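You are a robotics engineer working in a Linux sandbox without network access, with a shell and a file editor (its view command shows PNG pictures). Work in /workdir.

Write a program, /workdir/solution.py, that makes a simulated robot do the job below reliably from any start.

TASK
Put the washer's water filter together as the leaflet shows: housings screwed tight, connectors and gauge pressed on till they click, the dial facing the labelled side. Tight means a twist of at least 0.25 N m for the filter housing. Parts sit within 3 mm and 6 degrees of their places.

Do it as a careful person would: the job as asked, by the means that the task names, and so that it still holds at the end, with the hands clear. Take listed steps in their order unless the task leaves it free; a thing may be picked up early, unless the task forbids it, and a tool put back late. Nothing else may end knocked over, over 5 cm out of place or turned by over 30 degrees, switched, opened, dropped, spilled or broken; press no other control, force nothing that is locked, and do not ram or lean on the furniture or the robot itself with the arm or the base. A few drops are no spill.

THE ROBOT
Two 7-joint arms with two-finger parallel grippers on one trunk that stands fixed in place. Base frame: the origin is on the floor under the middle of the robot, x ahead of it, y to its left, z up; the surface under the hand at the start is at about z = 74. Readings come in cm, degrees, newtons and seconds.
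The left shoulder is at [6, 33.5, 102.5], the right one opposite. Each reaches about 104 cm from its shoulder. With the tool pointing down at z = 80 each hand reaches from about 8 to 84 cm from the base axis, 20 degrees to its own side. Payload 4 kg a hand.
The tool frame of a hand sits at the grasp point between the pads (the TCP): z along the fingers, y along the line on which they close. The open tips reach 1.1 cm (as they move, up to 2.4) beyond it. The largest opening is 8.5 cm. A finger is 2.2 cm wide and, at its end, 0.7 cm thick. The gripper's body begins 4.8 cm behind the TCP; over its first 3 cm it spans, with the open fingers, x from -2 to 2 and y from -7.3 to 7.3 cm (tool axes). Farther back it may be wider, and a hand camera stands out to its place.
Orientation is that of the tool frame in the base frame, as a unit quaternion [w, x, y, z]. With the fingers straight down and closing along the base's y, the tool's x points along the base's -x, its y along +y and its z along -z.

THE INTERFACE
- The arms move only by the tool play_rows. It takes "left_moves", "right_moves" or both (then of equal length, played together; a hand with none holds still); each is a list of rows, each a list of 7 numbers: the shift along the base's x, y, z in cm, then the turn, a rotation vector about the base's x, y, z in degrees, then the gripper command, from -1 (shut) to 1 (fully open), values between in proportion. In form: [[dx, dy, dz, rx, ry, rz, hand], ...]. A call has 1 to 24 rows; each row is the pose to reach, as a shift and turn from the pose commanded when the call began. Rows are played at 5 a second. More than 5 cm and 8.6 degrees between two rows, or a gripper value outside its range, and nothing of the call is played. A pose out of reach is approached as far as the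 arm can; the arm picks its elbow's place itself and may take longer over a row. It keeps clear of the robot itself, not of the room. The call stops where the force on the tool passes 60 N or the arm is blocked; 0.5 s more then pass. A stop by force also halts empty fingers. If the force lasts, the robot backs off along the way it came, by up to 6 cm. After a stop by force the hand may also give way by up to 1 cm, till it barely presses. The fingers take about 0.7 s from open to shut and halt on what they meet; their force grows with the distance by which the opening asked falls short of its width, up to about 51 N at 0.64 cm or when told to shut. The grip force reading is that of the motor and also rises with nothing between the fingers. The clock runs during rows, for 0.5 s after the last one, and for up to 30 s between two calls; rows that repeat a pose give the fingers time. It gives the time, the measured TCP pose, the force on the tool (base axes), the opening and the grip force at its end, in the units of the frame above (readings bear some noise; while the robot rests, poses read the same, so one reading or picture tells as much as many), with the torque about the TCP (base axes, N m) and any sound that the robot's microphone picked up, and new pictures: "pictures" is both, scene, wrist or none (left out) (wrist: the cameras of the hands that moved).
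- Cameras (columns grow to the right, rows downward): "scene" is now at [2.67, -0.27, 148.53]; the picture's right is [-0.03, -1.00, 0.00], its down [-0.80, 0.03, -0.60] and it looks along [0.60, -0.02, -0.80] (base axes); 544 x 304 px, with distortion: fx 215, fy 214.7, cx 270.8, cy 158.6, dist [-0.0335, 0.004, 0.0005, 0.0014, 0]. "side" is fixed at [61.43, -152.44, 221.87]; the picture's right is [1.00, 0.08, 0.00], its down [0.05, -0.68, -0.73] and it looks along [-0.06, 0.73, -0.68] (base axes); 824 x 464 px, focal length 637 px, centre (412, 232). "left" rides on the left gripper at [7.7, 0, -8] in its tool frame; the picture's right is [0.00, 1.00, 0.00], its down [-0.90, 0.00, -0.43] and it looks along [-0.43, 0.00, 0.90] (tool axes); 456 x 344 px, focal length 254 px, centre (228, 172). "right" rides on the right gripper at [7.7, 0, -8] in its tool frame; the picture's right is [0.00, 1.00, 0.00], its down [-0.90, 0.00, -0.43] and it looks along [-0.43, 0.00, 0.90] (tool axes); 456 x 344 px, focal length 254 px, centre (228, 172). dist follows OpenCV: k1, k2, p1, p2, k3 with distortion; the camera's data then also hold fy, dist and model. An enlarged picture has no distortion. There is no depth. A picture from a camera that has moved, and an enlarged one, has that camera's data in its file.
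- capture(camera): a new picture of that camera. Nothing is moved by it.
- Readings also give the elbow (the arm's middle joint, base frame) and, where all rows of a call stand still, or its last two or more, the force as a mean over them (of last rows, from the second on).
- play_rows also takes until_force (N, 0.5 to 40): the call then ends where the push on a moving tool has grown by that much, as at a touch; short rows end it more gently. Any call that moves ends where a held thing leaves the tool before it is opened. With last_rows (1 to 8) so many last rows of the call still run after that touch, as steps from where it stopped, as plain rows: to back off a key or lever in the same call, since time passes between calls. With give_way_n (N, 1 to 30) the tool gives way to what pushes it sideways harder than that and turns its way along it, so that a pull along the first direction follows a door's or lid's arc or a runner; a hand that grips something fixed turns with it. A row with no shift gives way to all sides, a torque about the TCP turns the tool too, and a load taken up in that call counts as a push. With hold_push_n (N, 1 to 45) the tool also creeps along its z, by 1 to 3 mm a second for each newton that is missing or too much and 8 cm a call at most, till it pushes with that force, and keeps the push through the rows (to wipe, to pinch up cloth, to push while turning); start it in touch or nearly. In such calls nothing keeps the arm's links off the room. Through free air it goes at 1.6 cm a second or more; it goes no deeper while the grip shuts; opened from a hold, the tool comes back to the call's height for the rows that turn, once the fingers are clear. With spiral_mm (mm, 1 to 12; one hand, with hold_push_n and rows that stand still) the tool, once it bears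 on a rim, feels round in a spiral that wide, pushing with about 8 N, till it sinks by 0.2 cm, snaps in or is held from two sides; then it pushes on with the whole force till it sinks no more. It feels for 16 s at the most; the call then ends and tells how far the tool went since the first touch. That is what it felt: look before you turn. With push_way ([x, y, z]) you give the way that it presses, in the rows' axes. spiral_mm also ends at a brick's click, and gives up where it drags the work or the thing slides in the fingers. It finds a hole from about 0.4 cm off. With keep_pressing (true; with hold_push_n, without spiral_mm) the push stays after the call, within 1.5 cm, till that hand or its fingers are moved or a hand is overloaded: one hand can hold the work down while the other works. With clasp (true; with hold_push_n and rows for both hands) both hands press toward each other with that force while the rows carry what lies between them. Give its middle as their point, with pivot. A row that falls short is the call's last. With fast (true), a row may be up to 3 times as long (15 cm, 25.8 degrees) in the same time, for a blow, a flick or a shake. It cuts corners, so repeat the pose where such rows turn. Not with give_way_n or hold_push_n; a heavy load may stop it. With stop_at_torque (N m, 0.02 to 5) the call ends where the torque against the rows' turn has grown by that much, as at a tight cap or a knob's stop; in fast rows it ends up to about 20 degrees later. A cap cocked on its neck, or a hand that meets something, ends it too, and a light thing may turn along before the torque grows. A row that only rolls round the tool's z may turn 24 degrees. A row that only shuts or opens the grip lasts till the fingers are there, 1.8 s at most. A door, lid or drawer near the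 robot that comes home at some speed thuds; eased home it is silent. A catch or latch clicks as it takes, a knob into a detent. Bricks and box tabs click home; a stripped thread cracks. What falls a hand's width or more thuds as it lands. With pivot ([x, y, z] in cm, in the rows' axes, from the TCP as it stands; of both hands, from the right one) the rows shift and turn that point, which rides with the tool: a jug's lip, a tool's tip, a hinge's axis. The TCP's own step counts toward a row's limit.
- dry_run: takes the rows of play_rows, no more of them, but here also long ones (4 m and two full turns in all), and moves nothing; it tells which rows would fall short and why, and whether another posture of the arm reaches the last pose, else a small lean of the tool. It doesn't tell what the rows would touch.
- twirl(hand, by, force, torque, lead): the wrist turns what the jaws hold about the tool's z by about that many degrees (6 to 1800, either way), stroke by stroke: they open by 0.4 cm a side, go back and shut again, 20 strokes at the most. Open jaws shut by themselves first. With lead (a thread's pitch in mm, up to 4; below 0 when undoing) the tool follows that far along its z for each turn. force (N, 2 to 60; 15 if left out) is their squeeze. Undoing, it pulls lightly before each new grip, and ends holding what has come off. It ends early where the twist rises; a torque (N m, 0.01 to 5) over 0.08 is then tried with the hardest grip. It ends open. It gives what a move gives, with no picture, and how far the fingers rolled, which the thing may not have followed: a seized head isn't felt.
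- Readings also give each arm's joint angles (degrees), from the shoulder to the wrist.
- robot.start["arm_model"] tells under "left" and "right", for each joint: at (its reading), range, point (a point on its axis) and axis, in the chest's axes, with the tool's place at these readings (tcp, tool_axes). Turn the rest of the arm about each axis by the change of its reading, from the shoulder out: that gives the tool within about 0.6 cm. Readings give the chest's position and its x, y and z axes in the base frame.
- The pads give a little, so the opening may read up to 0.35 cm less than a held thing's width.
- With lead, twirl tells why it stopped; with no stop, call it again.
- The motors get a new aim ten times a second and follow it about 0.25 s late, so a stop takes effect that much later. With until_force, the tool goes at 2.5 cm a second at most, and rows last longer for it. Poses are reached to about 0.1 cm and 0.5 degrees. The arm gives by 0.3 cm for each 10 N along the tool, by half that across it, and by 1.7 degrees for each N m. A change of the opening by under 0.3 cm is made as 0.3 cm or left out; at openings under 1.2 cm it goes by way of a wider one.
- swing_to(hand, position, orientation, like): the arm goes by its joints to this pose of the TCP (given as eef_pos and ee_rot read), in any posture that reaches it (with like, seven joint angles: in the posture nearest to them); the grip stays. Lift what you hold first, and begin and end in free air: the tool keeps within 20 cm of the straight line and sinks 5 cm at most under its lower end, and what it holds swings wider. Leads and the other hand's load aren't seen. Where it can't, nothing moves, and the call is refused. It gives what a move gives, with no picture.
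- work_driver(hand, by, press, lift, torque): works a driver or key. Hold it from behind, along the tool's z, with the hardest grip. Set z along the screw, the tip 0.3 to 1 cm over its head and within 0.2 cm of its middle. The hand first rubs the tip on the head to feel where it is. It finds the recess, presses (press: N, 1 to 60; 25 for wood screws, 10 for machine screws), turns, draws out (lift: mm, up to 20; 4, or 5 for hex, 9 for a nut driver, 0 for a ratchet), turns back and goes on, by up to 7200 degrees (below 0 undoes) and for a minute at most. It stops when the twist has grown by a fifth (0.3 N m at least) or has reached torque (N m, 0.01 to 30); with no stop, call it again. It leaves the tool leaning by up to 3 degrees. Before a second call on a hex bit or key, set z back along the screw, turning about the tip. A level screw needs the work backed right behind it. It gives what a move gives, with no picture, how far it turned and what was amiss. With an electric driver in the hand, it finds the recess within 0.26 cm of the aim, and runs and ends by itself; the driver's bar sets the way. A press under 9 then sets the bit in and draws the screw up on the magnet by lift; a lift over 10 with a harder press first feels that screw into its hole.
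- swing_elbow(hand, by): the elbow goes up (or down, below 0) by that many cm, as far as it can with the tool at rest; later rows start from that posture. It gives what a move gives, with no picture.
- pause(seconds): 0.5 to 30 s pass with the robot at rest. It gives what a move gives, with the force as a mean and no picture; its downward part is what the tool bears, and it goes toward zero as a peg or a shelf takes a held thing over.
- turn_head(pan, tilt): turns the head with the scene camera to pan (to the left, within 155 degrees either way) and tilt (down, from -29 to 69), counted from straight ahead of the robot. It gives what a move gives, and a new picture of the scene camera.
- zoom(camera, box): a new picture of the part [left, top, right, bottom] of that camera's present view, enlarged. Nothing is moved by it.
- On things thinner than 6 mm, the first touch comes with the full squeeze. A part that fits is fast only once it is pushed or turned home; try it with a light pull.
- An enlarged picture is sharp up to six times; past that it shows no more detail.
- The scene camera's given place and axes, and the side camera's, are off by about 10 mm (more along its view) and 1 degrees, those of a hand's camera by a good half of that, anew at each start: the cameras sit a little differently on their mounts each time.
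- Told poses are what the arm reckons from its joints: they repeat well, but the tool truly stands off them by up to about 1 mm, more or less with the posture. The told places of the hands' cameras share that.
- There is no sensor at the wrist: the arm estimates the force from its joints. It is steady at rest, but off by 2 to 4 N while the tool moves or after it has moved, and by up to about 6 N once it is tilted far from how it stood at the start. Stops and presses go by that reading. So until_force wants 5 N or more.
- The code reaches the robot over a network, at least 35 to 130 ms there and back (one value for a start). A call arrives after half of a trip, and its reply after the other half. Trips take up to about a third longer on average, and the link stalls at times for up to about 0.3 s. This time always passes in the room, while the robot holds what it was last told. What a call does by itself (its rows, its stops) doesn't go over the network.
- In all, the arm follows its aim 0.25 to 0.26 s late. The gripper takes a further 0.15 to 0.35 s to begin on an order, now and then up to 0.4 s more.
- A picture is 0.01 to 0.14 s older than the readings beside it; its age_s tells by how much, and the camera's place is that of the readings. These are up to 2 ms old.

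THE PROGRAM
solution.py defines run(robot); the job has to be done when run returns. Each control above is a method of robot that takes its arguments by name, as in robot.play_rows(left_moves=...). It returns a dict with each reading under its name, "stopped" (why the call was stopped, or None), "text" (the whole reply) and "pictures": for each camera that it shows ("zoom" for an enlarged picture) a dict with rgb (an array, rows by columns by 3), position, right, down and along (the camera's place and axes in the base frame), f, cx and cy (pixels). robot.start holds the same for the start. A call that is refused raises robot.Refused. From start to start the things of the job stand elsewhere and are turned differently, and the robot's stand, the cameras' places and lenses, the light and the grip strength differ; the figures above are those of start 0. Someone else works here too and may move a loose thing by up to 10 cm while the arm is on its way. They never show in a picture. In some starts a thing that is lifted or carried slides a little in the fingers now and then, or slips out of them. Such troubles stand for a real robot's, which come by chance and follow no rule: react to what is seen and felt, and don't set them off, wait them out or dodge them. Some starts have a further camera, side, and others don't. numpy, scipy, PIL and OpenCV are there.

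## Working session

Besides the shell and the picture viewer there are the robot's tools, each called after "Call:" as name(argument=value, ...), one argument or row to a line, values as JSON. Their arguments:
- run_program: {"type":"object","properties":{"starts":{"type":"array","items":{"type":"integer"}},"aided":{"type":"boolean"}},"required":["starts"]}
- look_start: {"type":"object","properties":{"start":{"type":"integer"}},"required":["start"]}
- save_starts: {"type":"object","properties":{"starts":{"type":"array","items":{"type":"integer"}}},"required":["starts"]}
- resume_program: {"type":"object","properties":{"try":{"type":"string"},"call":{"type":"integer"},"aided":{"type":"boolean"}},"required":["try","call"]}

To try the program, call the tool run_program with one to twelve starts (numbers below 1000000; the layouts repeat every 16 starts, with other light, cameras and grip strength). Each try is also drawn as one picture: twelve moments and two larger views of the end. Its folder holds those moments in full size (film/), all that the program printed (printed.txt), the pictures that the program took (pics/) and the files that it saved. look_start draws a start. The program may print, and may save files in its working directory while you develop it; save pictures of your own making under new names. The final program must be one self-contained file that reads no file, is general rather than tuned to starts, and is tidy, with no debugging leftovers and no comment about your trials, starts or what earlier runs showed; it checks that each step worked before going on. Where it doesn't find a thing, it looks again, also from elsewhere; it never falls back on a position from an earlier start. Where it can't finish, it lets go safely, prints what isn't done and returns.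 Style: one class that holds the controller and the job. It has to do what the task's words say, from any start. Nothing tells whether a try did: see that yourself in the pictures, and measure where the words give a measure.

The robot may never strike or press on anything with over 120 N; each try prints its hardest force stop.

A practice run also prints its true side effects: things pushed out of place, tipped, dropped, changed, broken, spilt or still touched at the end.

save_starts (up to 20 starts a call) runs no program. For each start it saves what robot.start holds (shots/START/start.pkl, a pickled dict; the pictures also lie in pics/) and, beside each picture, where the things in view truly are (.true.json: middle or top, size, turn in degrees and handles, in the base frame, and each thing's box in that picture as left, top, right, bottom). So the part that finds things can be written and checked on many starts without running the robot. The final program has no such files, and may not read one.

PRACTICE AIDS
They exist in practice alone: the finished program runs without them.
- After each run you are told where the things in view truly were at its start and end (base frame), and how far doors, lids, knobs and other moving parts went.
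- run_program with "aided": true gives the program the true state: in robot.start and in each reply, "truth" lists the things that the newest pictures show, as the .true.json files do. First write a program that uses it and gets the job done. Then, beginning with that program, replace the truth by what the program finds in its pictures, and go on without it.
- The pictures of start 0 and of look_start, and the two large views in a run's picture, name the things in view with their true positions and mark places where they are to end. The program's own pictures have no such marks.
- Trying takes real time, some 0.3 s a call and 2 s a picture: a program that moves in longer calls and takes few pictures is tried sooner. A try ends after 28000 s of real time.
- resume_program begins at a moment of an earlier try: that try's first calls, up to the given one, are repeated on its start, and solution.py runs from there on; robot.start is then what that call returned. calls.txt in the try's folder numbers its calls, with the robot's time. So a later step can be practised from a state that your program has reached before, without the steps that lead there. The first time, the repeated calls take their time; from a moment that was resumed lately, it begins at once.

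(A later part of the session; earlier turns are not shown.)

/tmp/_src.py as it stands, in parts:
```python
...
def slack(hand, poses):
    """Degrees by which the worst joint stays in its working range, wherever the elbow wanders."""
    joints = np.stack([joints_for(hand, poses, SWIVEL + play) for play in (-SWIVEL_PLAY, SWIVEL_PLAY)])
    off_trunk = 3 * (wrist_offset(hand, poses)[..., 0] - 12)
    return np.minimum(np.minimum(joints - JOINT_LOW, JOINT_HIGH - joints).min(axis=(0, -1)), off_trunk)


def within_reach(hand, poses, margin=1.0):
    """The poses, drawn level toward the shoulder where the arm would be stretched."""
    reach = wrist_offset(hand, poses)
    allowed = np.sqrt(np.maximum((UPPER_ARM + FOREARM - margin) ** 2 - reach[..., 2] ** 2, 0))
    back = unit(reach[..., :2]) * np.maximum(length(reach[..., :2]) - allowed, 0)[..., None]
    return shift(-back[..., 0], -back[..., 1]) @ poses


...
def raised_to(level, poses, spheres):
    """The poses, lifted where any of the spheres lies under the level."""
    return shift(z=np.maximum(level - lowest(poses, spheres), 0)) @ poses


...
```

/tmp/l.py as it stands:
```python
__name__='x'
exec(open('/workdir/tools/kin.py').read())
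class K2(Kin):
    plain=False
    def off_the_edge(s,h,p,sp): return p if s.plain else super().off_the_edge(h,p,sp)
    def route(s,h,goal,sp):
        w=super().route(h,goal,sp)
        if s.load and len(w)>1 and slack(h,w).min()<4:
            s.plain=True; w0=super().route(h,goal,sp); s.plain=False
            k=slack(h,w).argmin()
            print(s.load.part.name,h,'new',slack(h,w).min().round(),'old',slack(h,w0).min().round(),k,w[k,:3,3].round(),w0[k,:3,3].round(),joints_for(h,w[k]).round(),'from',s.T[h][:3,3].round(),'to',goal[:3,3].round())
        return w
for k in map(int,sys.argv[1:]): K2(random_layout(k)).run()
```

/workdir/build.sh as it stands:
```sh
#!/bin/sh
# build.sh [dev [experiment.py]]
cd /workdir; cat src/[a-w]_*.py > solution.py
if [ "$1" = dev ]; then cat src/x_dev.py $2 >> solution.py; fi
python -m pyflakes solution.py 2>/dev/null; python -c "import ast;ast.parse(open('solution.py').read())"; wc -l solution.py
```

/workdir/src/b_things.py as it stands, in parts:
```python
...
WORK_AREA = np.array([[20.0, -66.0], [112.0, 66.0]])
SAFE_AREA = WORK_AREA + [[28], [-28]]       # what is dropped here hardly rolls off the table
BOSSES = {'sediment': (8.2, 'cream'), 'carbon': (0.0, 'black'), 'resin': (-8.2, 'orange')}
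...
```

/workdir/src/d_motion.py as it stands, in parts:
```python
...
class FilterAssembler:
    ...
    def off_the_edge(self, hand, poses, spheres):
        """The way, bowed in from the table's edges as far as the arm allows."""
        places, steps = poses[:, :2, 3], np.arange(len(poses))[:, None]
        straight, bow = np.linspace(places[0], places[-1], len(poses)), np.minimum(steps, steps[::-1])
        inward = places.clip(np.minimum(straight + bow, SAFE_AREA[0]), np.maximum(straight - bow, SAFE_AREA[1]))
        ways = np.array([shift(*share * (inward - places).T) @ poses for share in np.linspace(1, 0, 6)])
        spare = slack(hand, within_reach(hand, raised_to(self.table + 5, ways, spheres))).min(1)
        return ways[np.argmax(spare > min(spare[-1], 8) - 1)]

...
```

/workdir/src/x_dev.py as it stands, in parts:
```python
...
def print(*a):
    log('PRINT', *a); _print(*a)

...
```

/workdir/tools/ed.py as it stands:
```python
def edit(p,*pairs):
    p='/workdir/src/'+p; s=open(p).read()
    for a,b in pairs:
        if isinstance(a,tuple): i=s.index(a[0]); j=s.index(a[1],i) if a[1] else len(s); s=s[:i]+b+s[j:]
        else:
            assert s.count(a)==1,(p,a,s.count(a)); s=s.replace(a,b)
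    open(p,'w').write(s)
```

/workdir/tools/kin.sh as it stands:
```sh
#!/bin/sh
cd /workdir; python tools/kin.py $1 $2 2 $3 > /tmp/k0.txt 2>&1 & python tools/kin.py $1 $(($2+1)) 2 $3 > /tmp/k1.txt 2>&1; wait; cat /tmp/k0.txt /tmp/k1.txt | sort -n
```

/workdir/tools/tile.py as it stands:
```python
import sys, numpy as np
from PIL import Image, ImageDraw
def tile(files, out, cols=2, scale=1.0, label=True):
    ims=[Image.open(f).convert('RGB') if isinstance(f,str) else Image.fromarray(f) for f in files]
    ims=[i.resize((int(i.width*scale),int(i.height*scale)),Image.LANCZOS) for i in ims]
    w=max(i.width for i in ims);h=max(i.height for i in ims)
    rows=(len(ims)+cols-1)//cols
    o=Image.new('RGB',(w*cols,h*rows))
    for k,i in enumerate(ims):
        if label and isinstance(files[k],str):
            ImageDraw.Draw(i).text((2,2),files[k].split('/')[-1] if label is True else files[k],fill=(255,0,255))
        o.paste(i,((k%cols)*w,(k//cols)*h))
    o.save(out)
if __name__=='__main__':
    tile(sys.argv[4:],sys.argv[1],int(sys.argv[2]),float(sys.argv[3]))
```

```bash
cd /workdir && python - <<'EOF'
exec(open('/workdir/tools/ed.py').read())
edit('d_motion.py',("""        spare = slack(hand, within_reach(hand, raised_to(self.table + 5, ways, spheres))).min(1)
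""","""        low_and_high = np.hstack([raised_to(self.table + height, ways, spheres) for height in (4, 15)])
        spare = slack(hand, within_reach(hand, low_and_high)).min(1)
"""))
edit('b_things.py',("# what is dropped here hardly rolls off the table","# well in from the table's edges"))
EOF
./build.sh; cp solution.py /tmp/_src.py; python /tmp/l.py 23 > /tmp/a.txt & python /tmp/l.py 38 77; wait; cat /tmp/a.txt; tools/kin.sh known 0 16; awk 'length>120' solution.py
```

```text
1653 solution.py
The filter is put together.
The filter is put together.
outlet connector right new 3.0 old 3.0 0 [ 70. -37.  80.] [ 70. -37.  80.] [-20.  49. -29.  97.  80.  24. 104.] from [ 70. -37.  79.] to [ 60. -29.  79.]
The filter is put together.
0 carries 19 risk 0.046 h 6.8 n 31 slack [19, 19, 19] [('conn', 13, 13, 34)] 26s
1 carries 18 risk 0.037 h 7.7 n 34 slack [18, 20, 22] [] 22s
2 carries 22 risk 0.066 h 6.9 n 31 slack [10, 19, 19] [] 45s
3 carries 21 risk 0.044 h 6.7 n 31 slack [17, 21, 22] [] 42s
4 carries 22 risk 0.059 h 7.2 n 33 slack [15, 17, 18] [('hous', 13, 13, 23)] 50s
5 carries 19 risk 0.047 h 6.8 n 32 slack [12, 19, 19] [('hous', 13, 13, 19)] 34s
6 carries 19 risk 0.063 h 7.3 n 31 slack [18, 19, 20] [] 35s
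7 carries 20 risk 0.062 h 7.6 n 33 slack [14, 19, 20] [('conn', 35, 14, 14), ('conn', 14, 14, 35)] 36s
8 carries 21 risk 0.055 h 7.3 n 32 slack [17, 18, 18] [] 46s
9 carries 19 risk 0.052 h 7.8 n 33 slack [16, 19, 20] [] 37s
10 carries 19 risk 0.055 h 7.6 n 32 slack [12, 18, 19] [('conn', 28, 14, 14), ('conn', 14, 14, 35)] 33s
11 carries 19 risk 0.058 h 7.7 n 34 slack [19, 19, 21] [('conn', 14, 14, 33)] 30s
12 carries 19 risk 0.045 h 7.3 n 35 slack [14, 16, 20] [] 30s
```

Call:
run_program(
  starts=[77783,135,151,132,128,129,130,131,133,134,136,137],
)

```text
start 77783: the program ran to its end; ended at 1010 s after 427 calls; force stops 0; side effects: none; picture: runs/033_start77783/film.png
truly, at the start (base frame, cm): sealing ring middle [67.5, 20.7, 75.4], turned -90.0 degrees; sediment cartridge middle [51.4, -38.7, 78.0], turned 16.0 degrees; sealing ring middle [67.5, 12.0, 75.4], turned -90.0 degrees; carbon cartridge middle [77.1, -24.1, 78.0], turned 87.0 degrees; sealing ring middle [67.5, 3.3, 75.4], turned -90.0 degrees; resin cartridge middle [66.7, -26.3, 78.0], turned 71.0 degrees; mesh strainer middle [71.9, -19.1, 75.6], turned -89.0 degrees; filter housing middle [73.8, 32.3, 76.8], turned -19.0 degrees; filter housing middle [59.1, 37.4, 76.8], turned -168.0 degrees; filter housing middle [34.0, 22.0, 76.8], turned 93.0 degrees; inlet connector middle [39.1, -2.5, 75.4], turned 152.0 degrees; outlet connector middle [58.6, -21.1, 75.4], turned -66.0 degrees; pressure gauge middle [43.8, 5.2, 75.0], turned -107.0 degrees
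truly, at the end (base frame, cm): sealing ring middle [56.0, 15.3, 76.9], turned -105.0 degrees; sediment cartridge middle [56.0, 15.2, 82.3], turned 29.0 degrees; sealing ring middle [56.0, 7.1, 76.9], turned -105.0 degrees; carbon cartridge middle [56.0, 7.0, 82.3], turned 115.0 degrees; sealing ring middle [56.0, -1.1, 76.9], turned -87.0 degrees; resin cartridge middle [56.0, -1.2, 82.3], turned 100.0 degrees; mesh strainer middle [56.0, 21.6, 79.1], turned -105.0 degrees; filter housing middle [56.0, 7.0, 82.0], turned -148.0 degrees; filter housing middle [56.0, 15.2, 82.0], turned 89.0 degrees; filter housing middle [56.0, -1.2, 82.0], turned 161.0 degrees; inlet connector middle [56.0, 21.6, 80.5], turned 104.0 degrees; outlet connector middle [56.0, -7.6, 80.5], turned 125.0 degrees; pressure gauge middle [56.0, -12.2, 80.1], turned -90.0 degrees
The filter is put together.

start 135: the program ran to its end; ended at 1013 s after 434 calls; force stops 0; side effects: none; picture: runs/033_start135/film.png
truly, at the start (base frame, cm): sealing ring middle [67.5, 20.7, 75.4], turned -90.0 degrees; sediment cartridge middle [51.5, -38.7, 78.0], turned 16.0 degrees; sealing ring middle [67.5, 12.0, 75.4], turned -90.0 degrees; carbon cartridge middle [77.1, -24.1, 78.0], turned 87.0 degrees; sealing ring middle [67.5, 3.3, 75.4], turned -90.0 degrees; resin cartridge middle [66.7, -26.3, 78.0], turned 71.0 degrees; mesh strainer middle [71.9, -19.1, 75.6], turned -89.0 degrees; filter housing middle [73.8, 32.3, 76.8], turned -19.0 degrees; filter housing middle [59.1, 37.4, 76.8], turned -168.0 degrees; filter housing middle [34.0, 22.0, 76.8], turned 93.0 degrees; inlet connector middle [39.1, -2.5, 75.4], turned 152.0 degrees; outlet connector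 middle [58.6, -21.1, 75.4], turned -66.0 degrees; pressure gauge middle [43.8, 5.2, 75.0], turned -107.0 degrees
truly, at the end (base frame, cm): sealing ring middle [55.9, 15.2, 76.9], turned -75.0 degrees; sediment cartridge middle [56.0, 15.2, 82.3], turned 31.0 degrees; sealing ring middle [56.0, 7.0, 76.9], turned -97.0 degrees; carbon cartridge middle [56.0, 7.1, 82.3], turned 120.0 degrees; sealing ring middle [55.9, -1.1, 76.9], turned -100.0 degrees; resin cartridge middle [56.0, -1.2, 82.3], turned 128.0 degrees; mesh strainer middle [56.0, 21.6, 79.1], turned -104.0 degrees; filter housing middle [56.0, 7.0, 82.0], turned -143.0 degrees; filter housing middle [56.0, 15.2, 82.0], turned 76.0 degrees; filter housing middle [56.0, -1.2, 82.0], turned -152.0 degrees; inlet connector middle [56.0, 21.6, 80.5], turned 107.0 degrees; outlet connector middle [56.0, -7.6, 80.5], turned 105.0 degrees; pressure gauge middle [56.0, -12.2, 80.1], turned -90.0 degrees
The filter is put together.

start 151: the program ran to its end; ended at 1022 s after 445 calls; force stops 0; side effects: none; picture: runs/033_start151/film.png
truly, at the start (base frame, cm): sealing ring middle [67.5, 20.7, 75.4], turned -90.0 degrees; sediment cartridge middle [51.5, -38.7, 78.0], turned 16.0 degrees; sealing ring middle [67.5, 12.0, 75.4], turned -90.0 degrees; carbon cartridge middle [77.1, -24.1, 78.0], turned 87.0 degrees; sealing ring middle [67.5, 3.3, 75.4], turned -90.0 degrees; resin cartridge middle [66.7, -26.3, 78.0], turned 71.0 degrees; mesh strainer middle [71.9, -19.1, 75.6], turned -89.0 degrees; filter housing middle [73.8, 32.3, 76.8], turned -19.0 degrees; filter housing middle [59.1, 37.4, 76.8], turned -168.0 degrees; filter housing middle [34.0, 22.0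, 76.8], turned 93.0 degrees; inlet connector middle [39.1, -2.5, 75.4], turned 152.0 degrees; outlet connector middle [58.6, -21.1, 75.4], turned -66.0 degrees; pressure gauge middle [43.8, 5.2, 75.0], turned -107.0 degrees
truly, at the end (base frame, cm): sealing ring middle [56.0, 15.2, 76.9], turned -80.0 degrees; sediment cartridge middle [56.0, 15.2, 82.3], turned 28.0 degrees; sealing ring middle [56.0, 7.0, 76.9], turned -116.0 degrees; carbon cartridge middle [56.0, 7.0, 82.3], turned 114.0 degrees; sealing ring middle [56.0, -1.1, 76.9], turned -90.0 degrees; resin cartridge middle [56.0, -1.1, 82.3], turned 89.0 degrees; mesh strainer middle [56.0, 21.6, 79.1], turned -106.0 degrees; filter housing middle [56.0, 7.0, 82.0], turned -40.0 degrees; filter housing middle [56.0, 15.2, 82.0], turned 102.0 degrees; filter housing middle [56.0, -1.2, 82.0], turned 159.0 degrees; inlet connector middle [56.0, 21.6, 80.5], turned 88.0 degrees; outlet connector middle [56.0, -7.6, 80.5], turned 117.0 degrees; pressure gauge middle [56.0, -12.2, 80.1], turned -90.0 degrees
Looking again, as the housing of the carbon stage slipped out of the fingers.
The filter is put together.

start 132: the program ran to its end; ended at 1140 s after 482 calls; force stops 1, the hardest at 60 N; side effects: none; picture: runs/033_start132/film.png
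truly, at the start (base frame, cm): sealing ring middle [72.5, 15.7, 75.4], turned -90.0 degrees; sediment cartridge middle [53.9, -29.3, 78.0], turned -35.0 degrees; sealing ring middle [72.5, 7.0, 75.4], turned -90.0 degrees; carbon cartridge middle [58.6, -39.2, 78.0], turned -122.0 degrees; sealing ring middle [72.5, -1.7, 75.4], turned -90.0 degrees; resin cartridge middle [45.1, -6.9, 78.0], turned 66.0 degrees; mesh strainer middle [76.2, -9.9, 74.7], turned 91.0 degrees; filter housing middle [43.5, 9.1, 76.8], turned 46.0 degrees; filter housing middle [38.8, 26.9, 76.8], turned -123.0 degrees; filter housing middle [59.2, 33.1, 76.8], turned 75.0 degrees; inlet connector middle [67.4, -19.5, 75.4], turned 93.0 degrees; outlet connector middle [90.6, -32.1, 75.4], turned -118.0 degrees; pressure gauge middle [75.5, -16.4, 75.5], turned 77.0 degrees
truly, at the end (base frame, cm): sealing ring middle [60.9, 10.2, 76.9], turned -82.0 degrees; sediment cartridge middle [61.0, 10.2, 82.3], turned -60.0 degrees; sealing ring middle [61.0, 2.1, 76.9], turned -123.0 degrees; carbon cartridge middle [61.0, 2.1, 82.3], turned -108.0 degrees; sealing ring middle [61.0, -6.3, 76.9], turned -47.0 degrees; resin cartridge middle [61.0, -6.1, 82.3], turned 41.0 degrees; mesh strainer middle [61.0, 16.6, 79.1], turned 4.0 degrees; filter housing middle [61.0, -6.2, 82.0], turned 31.0 degrees; filter housing middle [61.0, 10.2, 82.0], turned 82.0 degrees; filter housing middle [61.0, 2.0, 82.0], turned 87.0 degrees; inlet connector middle [61.1, 16.6, 80.5], turned 133.0 degrees; outlet connector middle [61.0, -12.6, 80.5], turned 57.0 degrees; pressure gauge middle [61.0, -17.2, 80.1], turned -91.0 degrees
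The filter is put together.

start 128: the program ran to its end; ended at 1048 s after 430 calls; force stops 0; side effects: none; picture: runs/033_start128/film.png
truly, at the start (base frame, cm): sealing ring middle [67.5, 10.7, 75.4], turned -90.0 degrees; sediment cartridge middle [72.0, -33.7, 78.0], turned 159.0 degrees; sealing ring middle [67.5, 2.0, 75.4], turned -90.0 degrees; carbon cartridge middle [78.9, -28.6, 78.0], turned -29.0 degrees; sealing ring middle [67.5, -6.7, 75.4], turned -90.0 degrees; resin cartridge middle [62.5, -31.5, 78.0], turned -56.0 degrees; mesh strainer middle [49.5, -31.3, 75.6], turned 34.0 degrees; filter housing middle [40.3, 6.8, 76.8], turned 65.0 degrees; filter housing middle [58.2, 25.2, 76.8], turned -79.0 degrees; filter housing middle [73.2, 33.5, 76.8], turned 87.0 degrees; inlet connector middle [77.0, -41.1, 75.4], turned 151.0 degrees; outlet connector middle [34.4, -26.0, 75.4], turned -124.0 degrees; pressure gauge middle [41.5, -5.4, 75.0], turned 3.0 degrees
truly, at the end (base frame, cm): sealing ring middle [56.0, 5.1, 76.9], turned -86.0 degrees; sediment cartridge middle [56.0, 5.2, 82.3], turned -176.0 degrees; sealing ring middle [56.0, -3.1, 76.9], turned -65.0 degrees; carbon cartridge middle [56.0, -3.0, 82.3], turned 30.0 degrees; sealing ring middle [56.1, -11.2, 76.9], turned -50.0 degrees; resin cartridge middle [56.0, -11.2, 82.3], turned -14.0 degrees; mesh strainer middle [56.0, 11.6, 79.1], turned 109.0 degrees; filter housing middle [56.0, -11.2, 82.0], turned -46.0 degrees; filter housing middle [56.0, 5.2, 82.0], turned 97.0 degrees; filter housing middle [56.0, -3.0, 82.0], turned -134.0 degrees; inlet connector middle [55.9, 11.7, 80.5], turned -54.0 degrees; outlet connector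 middle [56.0, -17.6, 80.5], turned 142.0 degrees; pressure gauge middle [56.0, -22.2, 80.1], turned -91.0 degrees
The filter is put together.

start 129: the program ran to its end; ended at 1125 s after 483 calls; force stops 0; side effects: none; picture: runs/033_start129/film.png
truly, at the start (base frame, cm): sealing ring middle [67.5, 20.7, 75.4], turned -90.0 degrees; sediment cartridge middle [42.6, -33.0, 78.0], turned 127.0 degrees; sealing ring middle [67.5, 12.0, 75.4], turned -90.0 degrees; carbon cartridge middle [53.5, -21.5, 78.0], turned 104.0 degrees; sealing ring middle [67.5, 3.3, 75.4], turned -90.0 degrees; resin cartridge middle [66.2, -22.1, 78.0], turned -103.0 degrees; mesh strainer middle [61.5, -38.1, 75.6], turned -144.0 degrees; filter housing middle [40.5, 23.7, 76.8], turned 35.0 degrees; filter housing middle [47.5, 40.8, 76.8], turned 19.0 degrees; filter housing middle [69.5, 47.7, 76.8], turned -111.0 degrees; inlet connector middle [82.2, -13.3, 75.4], turned 175.0 degrees; outlet connector middle [53.2, -30.6, 75.4], turned -85.0 degrees; pressure gauge middle [35.8, -16.1, 75.0], turned -163.0 degrees
truly, at the end (base frame, cm): sealing ring middle [56.0, 15.3, 76.9], turned 2.0 degrees; sediment cartridge middle [56.0, 15.2, 82.3], turned 100.0 degrees; sealing ring middle [56.0, 7.0, 76.9], turned -74.0 degrees; carbon cartridge middle [56.0, 7.1, 82.3], turned 96.0 degrees; sealing ring middle [56.0, -1.1, 76.9], turned -117.0 degrees; resin cartridge middle [56.0, -1.1, 82.3], turned -80.0 degrees; mesh strainer middle [56.0, 21.6, 79.1], turned -144.0 degrees; filter housing middle [56.0, -1.2, 82.0], turned 31.0 degrees; filter housing middle [56.0, 7.0, 82.0], turned 73.0 degrees; filter housing middle [56.0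, 15.2, 82.0], turned 66.0 degrees; inlet connector middle [56.0, 21.6, 80.5], turned 87.0 degrees; outlet connector middle [56.0, -7.6, 80.5], turned 127.0 degrees; pressure gauge middle [56.0, -12.2, 80.2], turned -90.0 degrees
Looking again, as the sealing ring of the sediment stage slipped out of the fingers.
The filter is put together.

start 130: the program ran to its end; ended at 1153 s after 510 calls; force stops 0; side effects: none; picture: runs/033_start130/film.png
truly, at the start (base frame, cm): sealing ring middle [72.5, 5.7, 75.4], turned -90.0 degrees; sediment cartridge middle [75.7, -46.9, 78.0], turned -50.0 degrees; sealing ring middle [72.5, -3.0, 75.4], turned -90.0 degrees; carbon cartridge middle [62.4, -44.3, 78.0], turned 157.0 degrees; sealing ring middle [72.5, -11.7, 75.4], turned -90.0 degrees; resin cartridge middle [48.6, -19.3, 78.0], turned -104.0 degrees; mesh strainer middle [68.2, -16.2, 74.7], turned 91.0 degrees; filter housing middle [56.1, 19.5, 76.8], turned 128.0 degrees; filter housing middle [42.4, -1.8, 76.8], turned -65.0 degrees; filter housing middle [78.9, 24.6, 76.8], turned 150.0 degrees; inlet connector middle [59.9, -35.5, 75.4], turned 86.0 degrees; outlet connector middle [79.5, -17.6, 75.4], turned 86.0 degrees; pressure gauge middle [85.6, -38.9, 75.0], turned -75.0 degrees
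truly, at the end (base frame, cm): sediment cartridge middle [61.0, 0.2, 82.3], turned 26.0 degrees; carbon cartridge middle [61.0, -7.9, 82.3], turned 176.0 degrees; resin cartridge middle [61.0, -16.1, 82.3], turned -118.0 degrees; mesh strainer middle [61.0, 6.6, 79.1], turned 163.0 degrees; filter housing middle [61.0, -8.0, 82.0], turned 44.0 degrees; filter housing middle [61.0, -16.2, 82.0], turned -15.0 degrees; filter housing middle [61.0, 0.2, 82.0], turned 88.0 degrees; inlet connector middle [61.1, 6.6, 80.5], turned -34.0 degrees; outlet connector middle [61.0, -22.6, 80.5], turned -97.0 degrees; pressure gauge middle [61.0, -27.2, 80.1], turned -90.0 degrees
Looking again, as the right hand missed the inlet connector.
The filter is put together.

start 131: the program ran to its end; ended at 1121 s after 487 calls; force stops 0; side effects: none; picture: runs/033_start131/film.png
truly, at the start (base frame, cm): sealing ring middle [67.5, 15.7, 75.4], turned -90.0 degrees; sediment cartridge middle [69.5, -37.9, 78.0], turned -32.0 degrees; sealing ring middle [67.5, 7.0, 75.4], turned -90.0 degrees; carbon cartridge middle [39.3, -21.3, 78.0], turned 112.0 degrees; sealing ring middle [67.5, -1.7, 75.4], turned -90.0 degrees; resin cartridge middle [48.3, 4.0, 78.0], turned 31.0 degrees; mesh strainer middle [42.1, -2.0, 75.6], turned -156.0 degrees; filter housing middle [70.2, 29.2, 76.8], turned -87.0 degrees; filter housing middle [46.0, 40.9, 76.8], turned -123.0 degrees; filter housing middle [40.6, 20.7, 76.8], turned 24.0 degrees; inlet connector middle [71.1, -15.8, 75.4], turned -2.0 degrees; outlet connector middle [52.7, -26.6, 75.4], turned -154.0 degrees; pressure gauge middle [75.1, 6.4, 75.0], turned 171.0 degrees
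truly, at the end (base frame, cm): sealing ring middle [56.0, 10.3, 76.9], turned -115.0 degrees; sediment cartridge middle [56.0, 10.2, 82.3], turned -39.0 degrees; sealing ring middle [56.1, 2.0, 76.9], turned -74.0 degrees; carbon cartridge middle [56.0, 2.0, 82.3], turned 80.0 degrees; sealing ring middle [56.0, -6.2, 76.9], turned -57.0 degrees; resin cartridge middle [56.0, -6.1, 82.3], turned 0.0 degrees; mesh strainer middle [56.0, 16.6, 79.1], turned -126.0 degrees; filter housing middle [56.0, 2.0, 82.0], turned 37.0 degrees; filter housing middle [56.0, 10.2, 82.0], turned 67.0 degrees; filter housing middle [56.0, -6.2, 82.0], turned 28.0 degrees; inlet connector middle [56.0, 16.6, 80.5], turned 132.0 degrees; outlet connector middle [56.0, -12.6, 80.5], turned 173.0 degrees; pressure gauge middle [56.0, -17.2, 80.1], turned -91.0 degrees
The filter is put together.

start 133: the program ran to its end; ended at 1076 s after 447 calls; force stops 0; side effects: none; picture: runs/033_start133/film.png
truly, at the start (base frame, cm): sealing ring middle [67.5, 20.7, 75.4], turned -90.0 degrees; sediment cartridge middle [42.6, -11.7, 78.0], turned -28.0 degrees; sealing ring middle [67.5, 12.0, 75.4], turned -90.0 degrees; carbon cartridge middle [62.1, -29.6, 78.0], turned -25.0 degrees; sealing ring middle [67.5, 3.3, 75.4], turned -90.0 degrees; resin cartridge middle [59.3, -21.5, 78.0], turned 100.0 degrees; mesh strainer middle [47.3, -6.1, 75.6], turned -65.0 degrees; filter housing middle [39.2, 24.8, 76.8], turned -10.0 degrees; filter housing middle [57.7, 51.6, 76.8], turned 87.0 degrees; filter housing middle [61.6, 38.1, 76.8], turned 106.0 degrees; inlet connector middle [82.5, -18.3, 75.4], turned -145.0 degrees; outlet connector middle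 [41.7, 3.6, 75.4], turned -90.0 degrees; pressure gauge middle [77.7, -0.1, 75.0], turned -1.0 degrees
truly, at the end (base frame, cm): sealing ring middle [55.9, 15.3, 76.9], turned -118.0 degrees; sediment cartridge middle [56.0, 15.2, 82.3], turned -31.0 degrees; sealing ring middle [56.1, 7.0, 76.9], turned -89.0 degrees; carbon cartridge middle [56.0, 7.1, 82.3], turned 33.0 degrees; sealing ring middle [56.1, -1.2, 76.9], turned -86.0 degrees; resin cartridge middle [56.0, -1.2, 82.3], turned 128.0 degrees; mesh strainer middle [56.0, 21.7, 79.1], turned -5.0 degrees; filter housing middle [56.0, -1.2, 82.0], turned 131.0 degrees; filter housing middle [56.0, 15.2, 82.0], turned -150.0 degrees; filter housing middle [56.0, 7.0, 82.0], turned -122.0 degrees; inlet connector middle [56.0, 21.6, 80.5], turned 176.0 degrees; outlet connector middle [56.0, -7.6, 80.5], turned 77.0 degrees; pressure gauge middle [56.0, -12.2, 80.1], turned -91.0 degrees
The filter is put together.

start 134: the program ran to its end; ended at 1210 s after 484 calls; force stops 0; side effects: none; picture: runs/033_start134/film.png
truly, at the start (base frame, cm): sealing ring middle [67.5, 15.7, 75.4], turned -90.0 degrees; sediment cartridge middle [71.2, -41.6, 78.0], turned 176.0 degrees; sealing ring middle [67.5, 7.0, 75.4], turned -90.0 degrees; carbon cartridge middle [56.9, -41.2, 78.0], turned -164.0 degrees; sealing ring middle [67.5, -1.7, 75.4], turned -90.0 degrees; resin cartridge middle [47.1, -27.2, 78.0], turned 42.0 degrees; mesh strainer middle [64.6, -36.5, 75.6], turned 42.0 degrees; filter housing middle [43.9, 9.9, 76.8], turned -50.0 degrees; filter housing middle [59.0, 30.2, 76.8], turned 103.0 degrees; filter housing middle [77.3, 30.0, 76.8],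 turned 50.0 degrees; inlet connector middle [77.1, -34.4, 75.4], turned 38.0 degrees; outlet connector middle [36.5, -4.8, 75.4], turned 40.0 degrees; pressure gauge middle [58.1, -27.5, 75.0], turned 37.0 degrees
truly, at the end (base frame, cm): sealing ring middle [55.9, 10.2, 76.9], turned -118.0 degrees; sediment cartridge middle [56.0, 10.2, 82.3], turned -139.0 degrees; sealing ring middle [55.9, 2.0, 76.9], turned -84.0 degrees; carbon cartridge middle [56.0, 2.0, 82.3], turned -132.0 degrees; sealing ring middle [56.0, -6.3, 76.9], turned -91.0 degrees; resin cartridge middle [56.0, -6.2, 82.3], turned 40.0 degrees; mesh strainer middle [56.0, 16.6, 79.1], turned 176.0 degrees; filter housing middle [56.0, -6.2, 82.0], turned -103.0 degrees; filter housing middle [56.0, 2.0, 82.0], turned -143.0 degrees; filter housing middle [56.0, 10.2, 82.0], turned 84.0 degrees; inlet connector middle [56.0, 16.6, 80.5], turned -129.0 degrees; outlet connector middle [56.0, -12.6, 80.5], turned 56.0 degrees; pressure gauge middle [56.0, -17.2, 80.1], turned -90.0 degrees
Looking again, as the sediment cartridge slipped out of the fingers.
The filter is put together.

start 136: the program ran to its end; ended at 1078 s after 450 calls; force stops 0; side effects: none; picture: runs/033_start136/film.png
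truly, at the start (base frame, cm): sealing ring middle [72.5, 15.7, 75.4], turned -90.0 degrees; sediment cartridge middle [75.3, -29.8, 78.0], turned 107.0 degrees; sealing ring middle [72.5, 7.0, 75.4], turned -90.0 degrees; carbon cartridge middle [80.9, 9.0, 78.0], turned -108.0 degrees; sealing ring middle [72.5, -1.7, 75.4], turned -90.0 degrees; resin cartridge middle [49.4, -1.9, 78.0], turned -46.0 degrees; mesh strainer middle [45.1, -18.6, 75.6], turned -22.0 degrees; filter housing middle [68.6, 37.8, 76.8], turned -118.0 degrees; filter housing middle [51.8, 38.8, 76.8], turned 91.0 degrees; filter housing middle [60.2, 26.9, 76.8], turned -173.0 degrees; inlet connector middle [81.7, -31.2, 75.4], turned -91.0 degrees; outlet connector middle [63.7, -34.1, 75.4], turned -119.0 degrees; pressure gauge middle [64.7, -22.9, 75.0], turned -23.0 degrees
truly, at the end (base frame, cm): sealing ring middle [60.9, 10.2, 76.9], turned -116.0 degrees; sediment cartridge middle [61.0, 10.2, 82.3], turned 166.0 degrees; sealing ring middle [61.0, 2.1, 76.9], turned -134.0 degrees; carbon cartridge middle [61.0, 2.0, 82.3], turned -151.0 degrees; sealing ring middle [61.0, -6.3, 76.9], turned -29.0 degrees; resin cartridge middle [61.0, -6.2, 82.3], turned -66.0 degrees; mesh strainer middle [61.0, 16.6, 79.1], turned 38.0 degrees; filter housing middle [61.0, 10.2, 82.0], turned 118.0 degrees; filter housing middle [61.0, 2.0, 82.0], turned 24.0 degrees; filter housing middle [61.0, -6.2, 82.0], turned 101.0 degrees; inlet connector middle [61.0, 16.6, 80.5], turned -169.0 degrees; outlet connector middle [61.0, -12.5, 80.5], turned 171.0 degrees; pressure gauge middle [61.0, -17.2, 80.1], turned -90.0 degrees
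The filter is put together.

start 137: the program ran to its end; ended at 1207 s after 536 calls; force stops 0; side effects: none; picture: runs/033_start137/film.png
truly, at the start (base frame, cm): sealing ring middle [72.5, 5.7, 75.4], turned -90.0 degrees; sediment cartridge middle [79.6, -23.3, 78.0], turned -106.0 degrees; sealing ring middle [72.5, -3.0, 75.4], turned -90.0 degrees; carbon cartridge middle [45.5, -38.6, 78.0], turned 44.0 degrees; sealing ring middle [72.5, -11.7, 75.4], turned -90.0 degrees; resin cartridge middle [68.5, -41.9, 78.0], turned 9.0 degrees; mesh strainer middle [86.6, -49.9, 75.6], turned -128.0 degrees; filter housing middle [49.3, -5.4, 76.8], turned 109.0 degrees; filter housing middle [68.8, 20.6, 76.8], turned 50.0 degrees; filter housing middle [49.7, 23.8, 76.8], turned -114.0 degrees; inlet connector middle [80.9, -40.1, 75.4], turned 145.0 degrees; outlet connector middle [56.5, -49.2, 75.4], turned -23.0 degrees; pressure gauge middle [45.0, -16.8, 75.0], turned 132.0 degrees
truly, at the end (base frame, cm): sealing ring middle [61.0, 0.3, 76.9], turned -118.0 degrees; sediment cartridge middle [61.0, 0.2, 82.3], turned -60.0 degrees; sealing ring middle [61.0, -8.1, 76.9], turned -41.0 degrees; carbon cartridge middle [61.0, -7.9, 82.3], turned 26.0 degrees; sealing ring middle [60.9, -16.1, 76.9], turned -110.0 degrees; resin cartridge middle [61.0, -16.2, 82.3], turned 59.0 degrees; mesh strainer middle [61.0, 6.7, 79.1], turned 6.0 degrees; filter housing middle [61.0, -16.2, 82.0], turned -24.0 degrees; filter housing middle [61.0, -8.0, 82.0], turned 54.0 degrees; filter housing middle [61.0, 0.2, 82.0], turned 43.0 degrees; inlet connector middle [61.0, 6.6, 80.5], turned -2.0 degrees; outlet connector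 middle [61.1, -22.5, 80.5], turned -106.0 degrees; pressure gauge middle [61.0, -27.2, 80.1], turned -90.0 degrees
The filter is put together.
```

```bash
cd /workdir && cp -r src bak/033 && cp solution.py bak/033/solution_clean.py; tail -22 runs/033_start129/calls.txt | tr '\n' ';'; echo; P=runs/033_start130/pics; F=$(ls $P/*.png | grep -v "zoom\|scene" | sed -n '12p;15p;18p;20p;23p;26p'); python tools/tile.py view/f.png 3 .8 $F; grep -h "heard" runs/030_start*/log.txt | grep -o "heard: [a-z ]*" | sort | uniq -c; grep -h -i "passed\|over 60\|60 N" runs/030_start107/log.txt | cut -c1-300; ls runs/033_start132/pics | grep -v "png\|json" | head -3; grep -v "play_rows$\|zoom$\|capture$\|pause$\|twirl$" runs/033_start132/calls.txt | head
```

```text
462 1085.6 s play_rows;463 1086.7 s pause;464 1086.7 s capture;465 1091.2 s play_rows;466 1092.0 s play_rows;467 1092.8 s play_rows;468 1095.6 s play_rows;469 1096.9 s play_rows;470 1101.5 s play_rows;471 1102.7 s play_rows;472 1103.7 s play_rows;473 1105.1 s play_rows;474 1106.1 s play_rows;475 1110.8 s play_rows;476 1114.4 s play_rows;477 1115.2 s play_rows;478 1116.2 s pause;479 1116.3 s capture;480 1120.0 s play_rows;481 1120.9 s play_rows;482 1124.1 s play_rows;483 1124.9 s play_rows;
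     36 heard: snap
[365 t=922]    STOP row 11 (right hand): the force on the tool passed its limit at 60 N (the readings are from after the stop) ['heard: snap'] z 83.73 F [-2.0, 0.6, 0.6] T [0.22, 0.1, 0.1] {'hold_push_n': 45.0}
5 10.9 s turn_head
32 58.7 s swing_to
152 252.9 s swing_to
305 822.6 s swing_to
335 873.5 s swing_to
364 930.9 s swing_to
381 960.6 s swing_to
416 1018.9 s swing_to
434 1053.4 s swing_to
```

View /workdir/view/f.png

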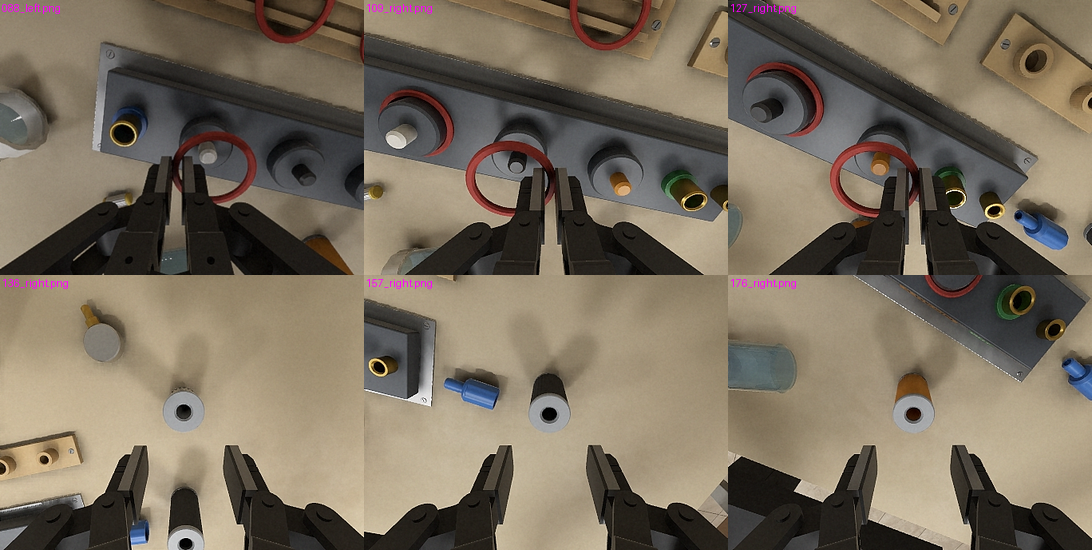

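```bash
cd /workdir && cat > solution.py <<'EOF'
def run(robot):
    def show(r):
        print([l for l in r['text'].split('\n') if any(w in l for w in ('heard', 'stopped'))], r['right_eef_pos'], r['right_force'], r['right_width'],
              [t['centre'] for t in r.get('truth') or [] if 'gauge' in t['name']])
    show(robot.start)
    for _ in range(4):
        show(robot.play_rows(right_moves=[[0, 0, .12, 0, 0, 0, -1]] * 4, pictures='wrist'))
EOF
```

```text
(no output)
```

Call:
resume_program(
  try="033_start129",
  call=471,
  aided=true,
)

```text
start 129: the program ran to its end; ended at 1108 s after 4 calls; force stops 0; side effects: ut filter gauge is still touched; picture: runs/034_start129/film.png
truly, at the start (base frame, cm): sealing ring middle [67.5, 20.7, 75.4], turned -90.0 degrees; sediment cartridge middle [42.6, -33.0, 78.0], turned 127.0 degrees; sealing ring middle [67.5, 12.0, 75.4], turned -90.0 degrees; carbon cartridge middle [53.5, -21.5, 78.0], turned 104.0 degrees; sealing ring middle [67.5, 3.3, 75.4], turned -90.0 degrees; resin cartridge middle [66.2, -22.1, 78.0], turned -103.0 degrees; mesh strainer middle [61.5, -38.1, 75.6], turned -144.0 degrees; filter housing middle [40.5, 23.7, 76.8], turned 35.0 degrees; filter housing middle [47.5, 40.8, 76.8], turned 19.0 degrees; filter housing middle [69.5, 47.7, 76.8], turned -111.0 degrees; inlet connector middle [82.2, -13.3, 75.4], turned 175.0 degrees; outlet connector middle [53.2, -30.6, 75.4], turned -85.0 degrees; pressure gauge middle [35.8, -16.1, 75.0], turned -163.0 degrees
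truly, at the end (base frame, cm): sealing ring middle [56.0, 15.3, 76.9], turned 2.0 degrees; sediment cartridge middle [56.0, 15.2, 82.3], turned 100.0 degrees; sealing ring middle [56.0, 7.0, 76.9], turned -74.0 degrees; carbon cartridge middle [56.0, 7.1, 82.3], turned 96.0 degrees; sealing ring middle [56.0, -1.1, 76.9], turned -117.0 degrees; resin cartridge middle [56.0, -1.1, 82.3], turned -80.0 degrees; filter housing middle [56.0, -1.2, 82.0], turned 31.0 degrees; filter housing middle [56.0, 7.0, 82.0], turned 73.0 degrees; filter housing middle [56.0, 15.2, 82.0], turned 66.0 degrees; inlet connector middle [56.0, 21.6, 80.5], turned 87.0 degrees; outlet connector middle [56.0, -7.6, 80.5], turned 127.0 degrees; pressure gauge middle [56.0, -12.2, 80.5], turned -90.0 degrees; leaflet middle [88.5, 16.0, 87.3], turned -74.0 degrees
[] [55.98, -12.2, 83.65] [3.7, -5.3, 0.1] 2.0 [[56.0, -12.2, 80.2]]
[] [55.97, -12.2, 83.65] [4.5, -5.3, -2.1] 2.0 [[56.0, -12.2, 80.2]]
[] [55.97, -12.18, 83.77] [4.5, -5.4, -2.7] 2.0 [[56.0, -12.2, 80.3]]
[] [55.98, -12.17, 83.9] [4.3, -5.0, -3.1] 2.0 [[56.0, -12.2, 80.4]]
[] [55.96, -12.15, 84.0] [4.6, -5.1, -3.7] 2.0 [[56.0, -12.2, 80.5]]
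```

```bash
cd /workdir && ./build.sh && cmp solution.py bak/033/solution_clean.py && echo restored
```

```text
1653 solution.py
restored
```

```bash
cd /workdir; sed -n 418,464p runs/033_start129/calls.txt | awk '{printf "%s:%s:%s ", $1,$2,substr($4,1,3)}'; P=runs/033_start129/pics; F=$(ls $P/*.png | grep -v "zoom\|scene" | tail -6); python tools/tile.py view/f.png 3 1 $F
```

```text
418:1005.2:pla 419:1007.4:pla 420:1009.1:pla 421:1010.3:pla 422:1011.3:pla 423:1014.9:pla 424:1015.7:pla 425:1016.8:pau 426:1016.8:cap 427:1023.2:pla 428:1024.0:pla 429:1024.8:pla 430:1025.5:pla 431:1028.5:pla 432:1029.9:pla 433:1032.5:pla 434:1033.5:pla 435:1035.1:pla 436:1036.0:pla 437:1039.0:pla 438:1039.8:pla 439:1040.9:pau 440:1041.0:cap 441:1045.4:pla 442:1046.2:pla 443:1048.3:pla 444:1050.9:pla 445:1051.9:pla 446:1054.9:pla 447:1055.7:pla 448:1056.8:pau 449:1056.8:cap 450:1061.3:pla 451:1062.1:pla 452:1063.2:pla 453:1066.0:pla 454:1067.3:pla 455:1071.9:pla 456:1073.3:pla 457:1074.5:pla 458:1075.6:pla 459:1076.6:pla 460:1081.2:pla 461:1084.8:pla 462:1085.6:pla 463:1086.7:pau 464:1086.7:cap 
```

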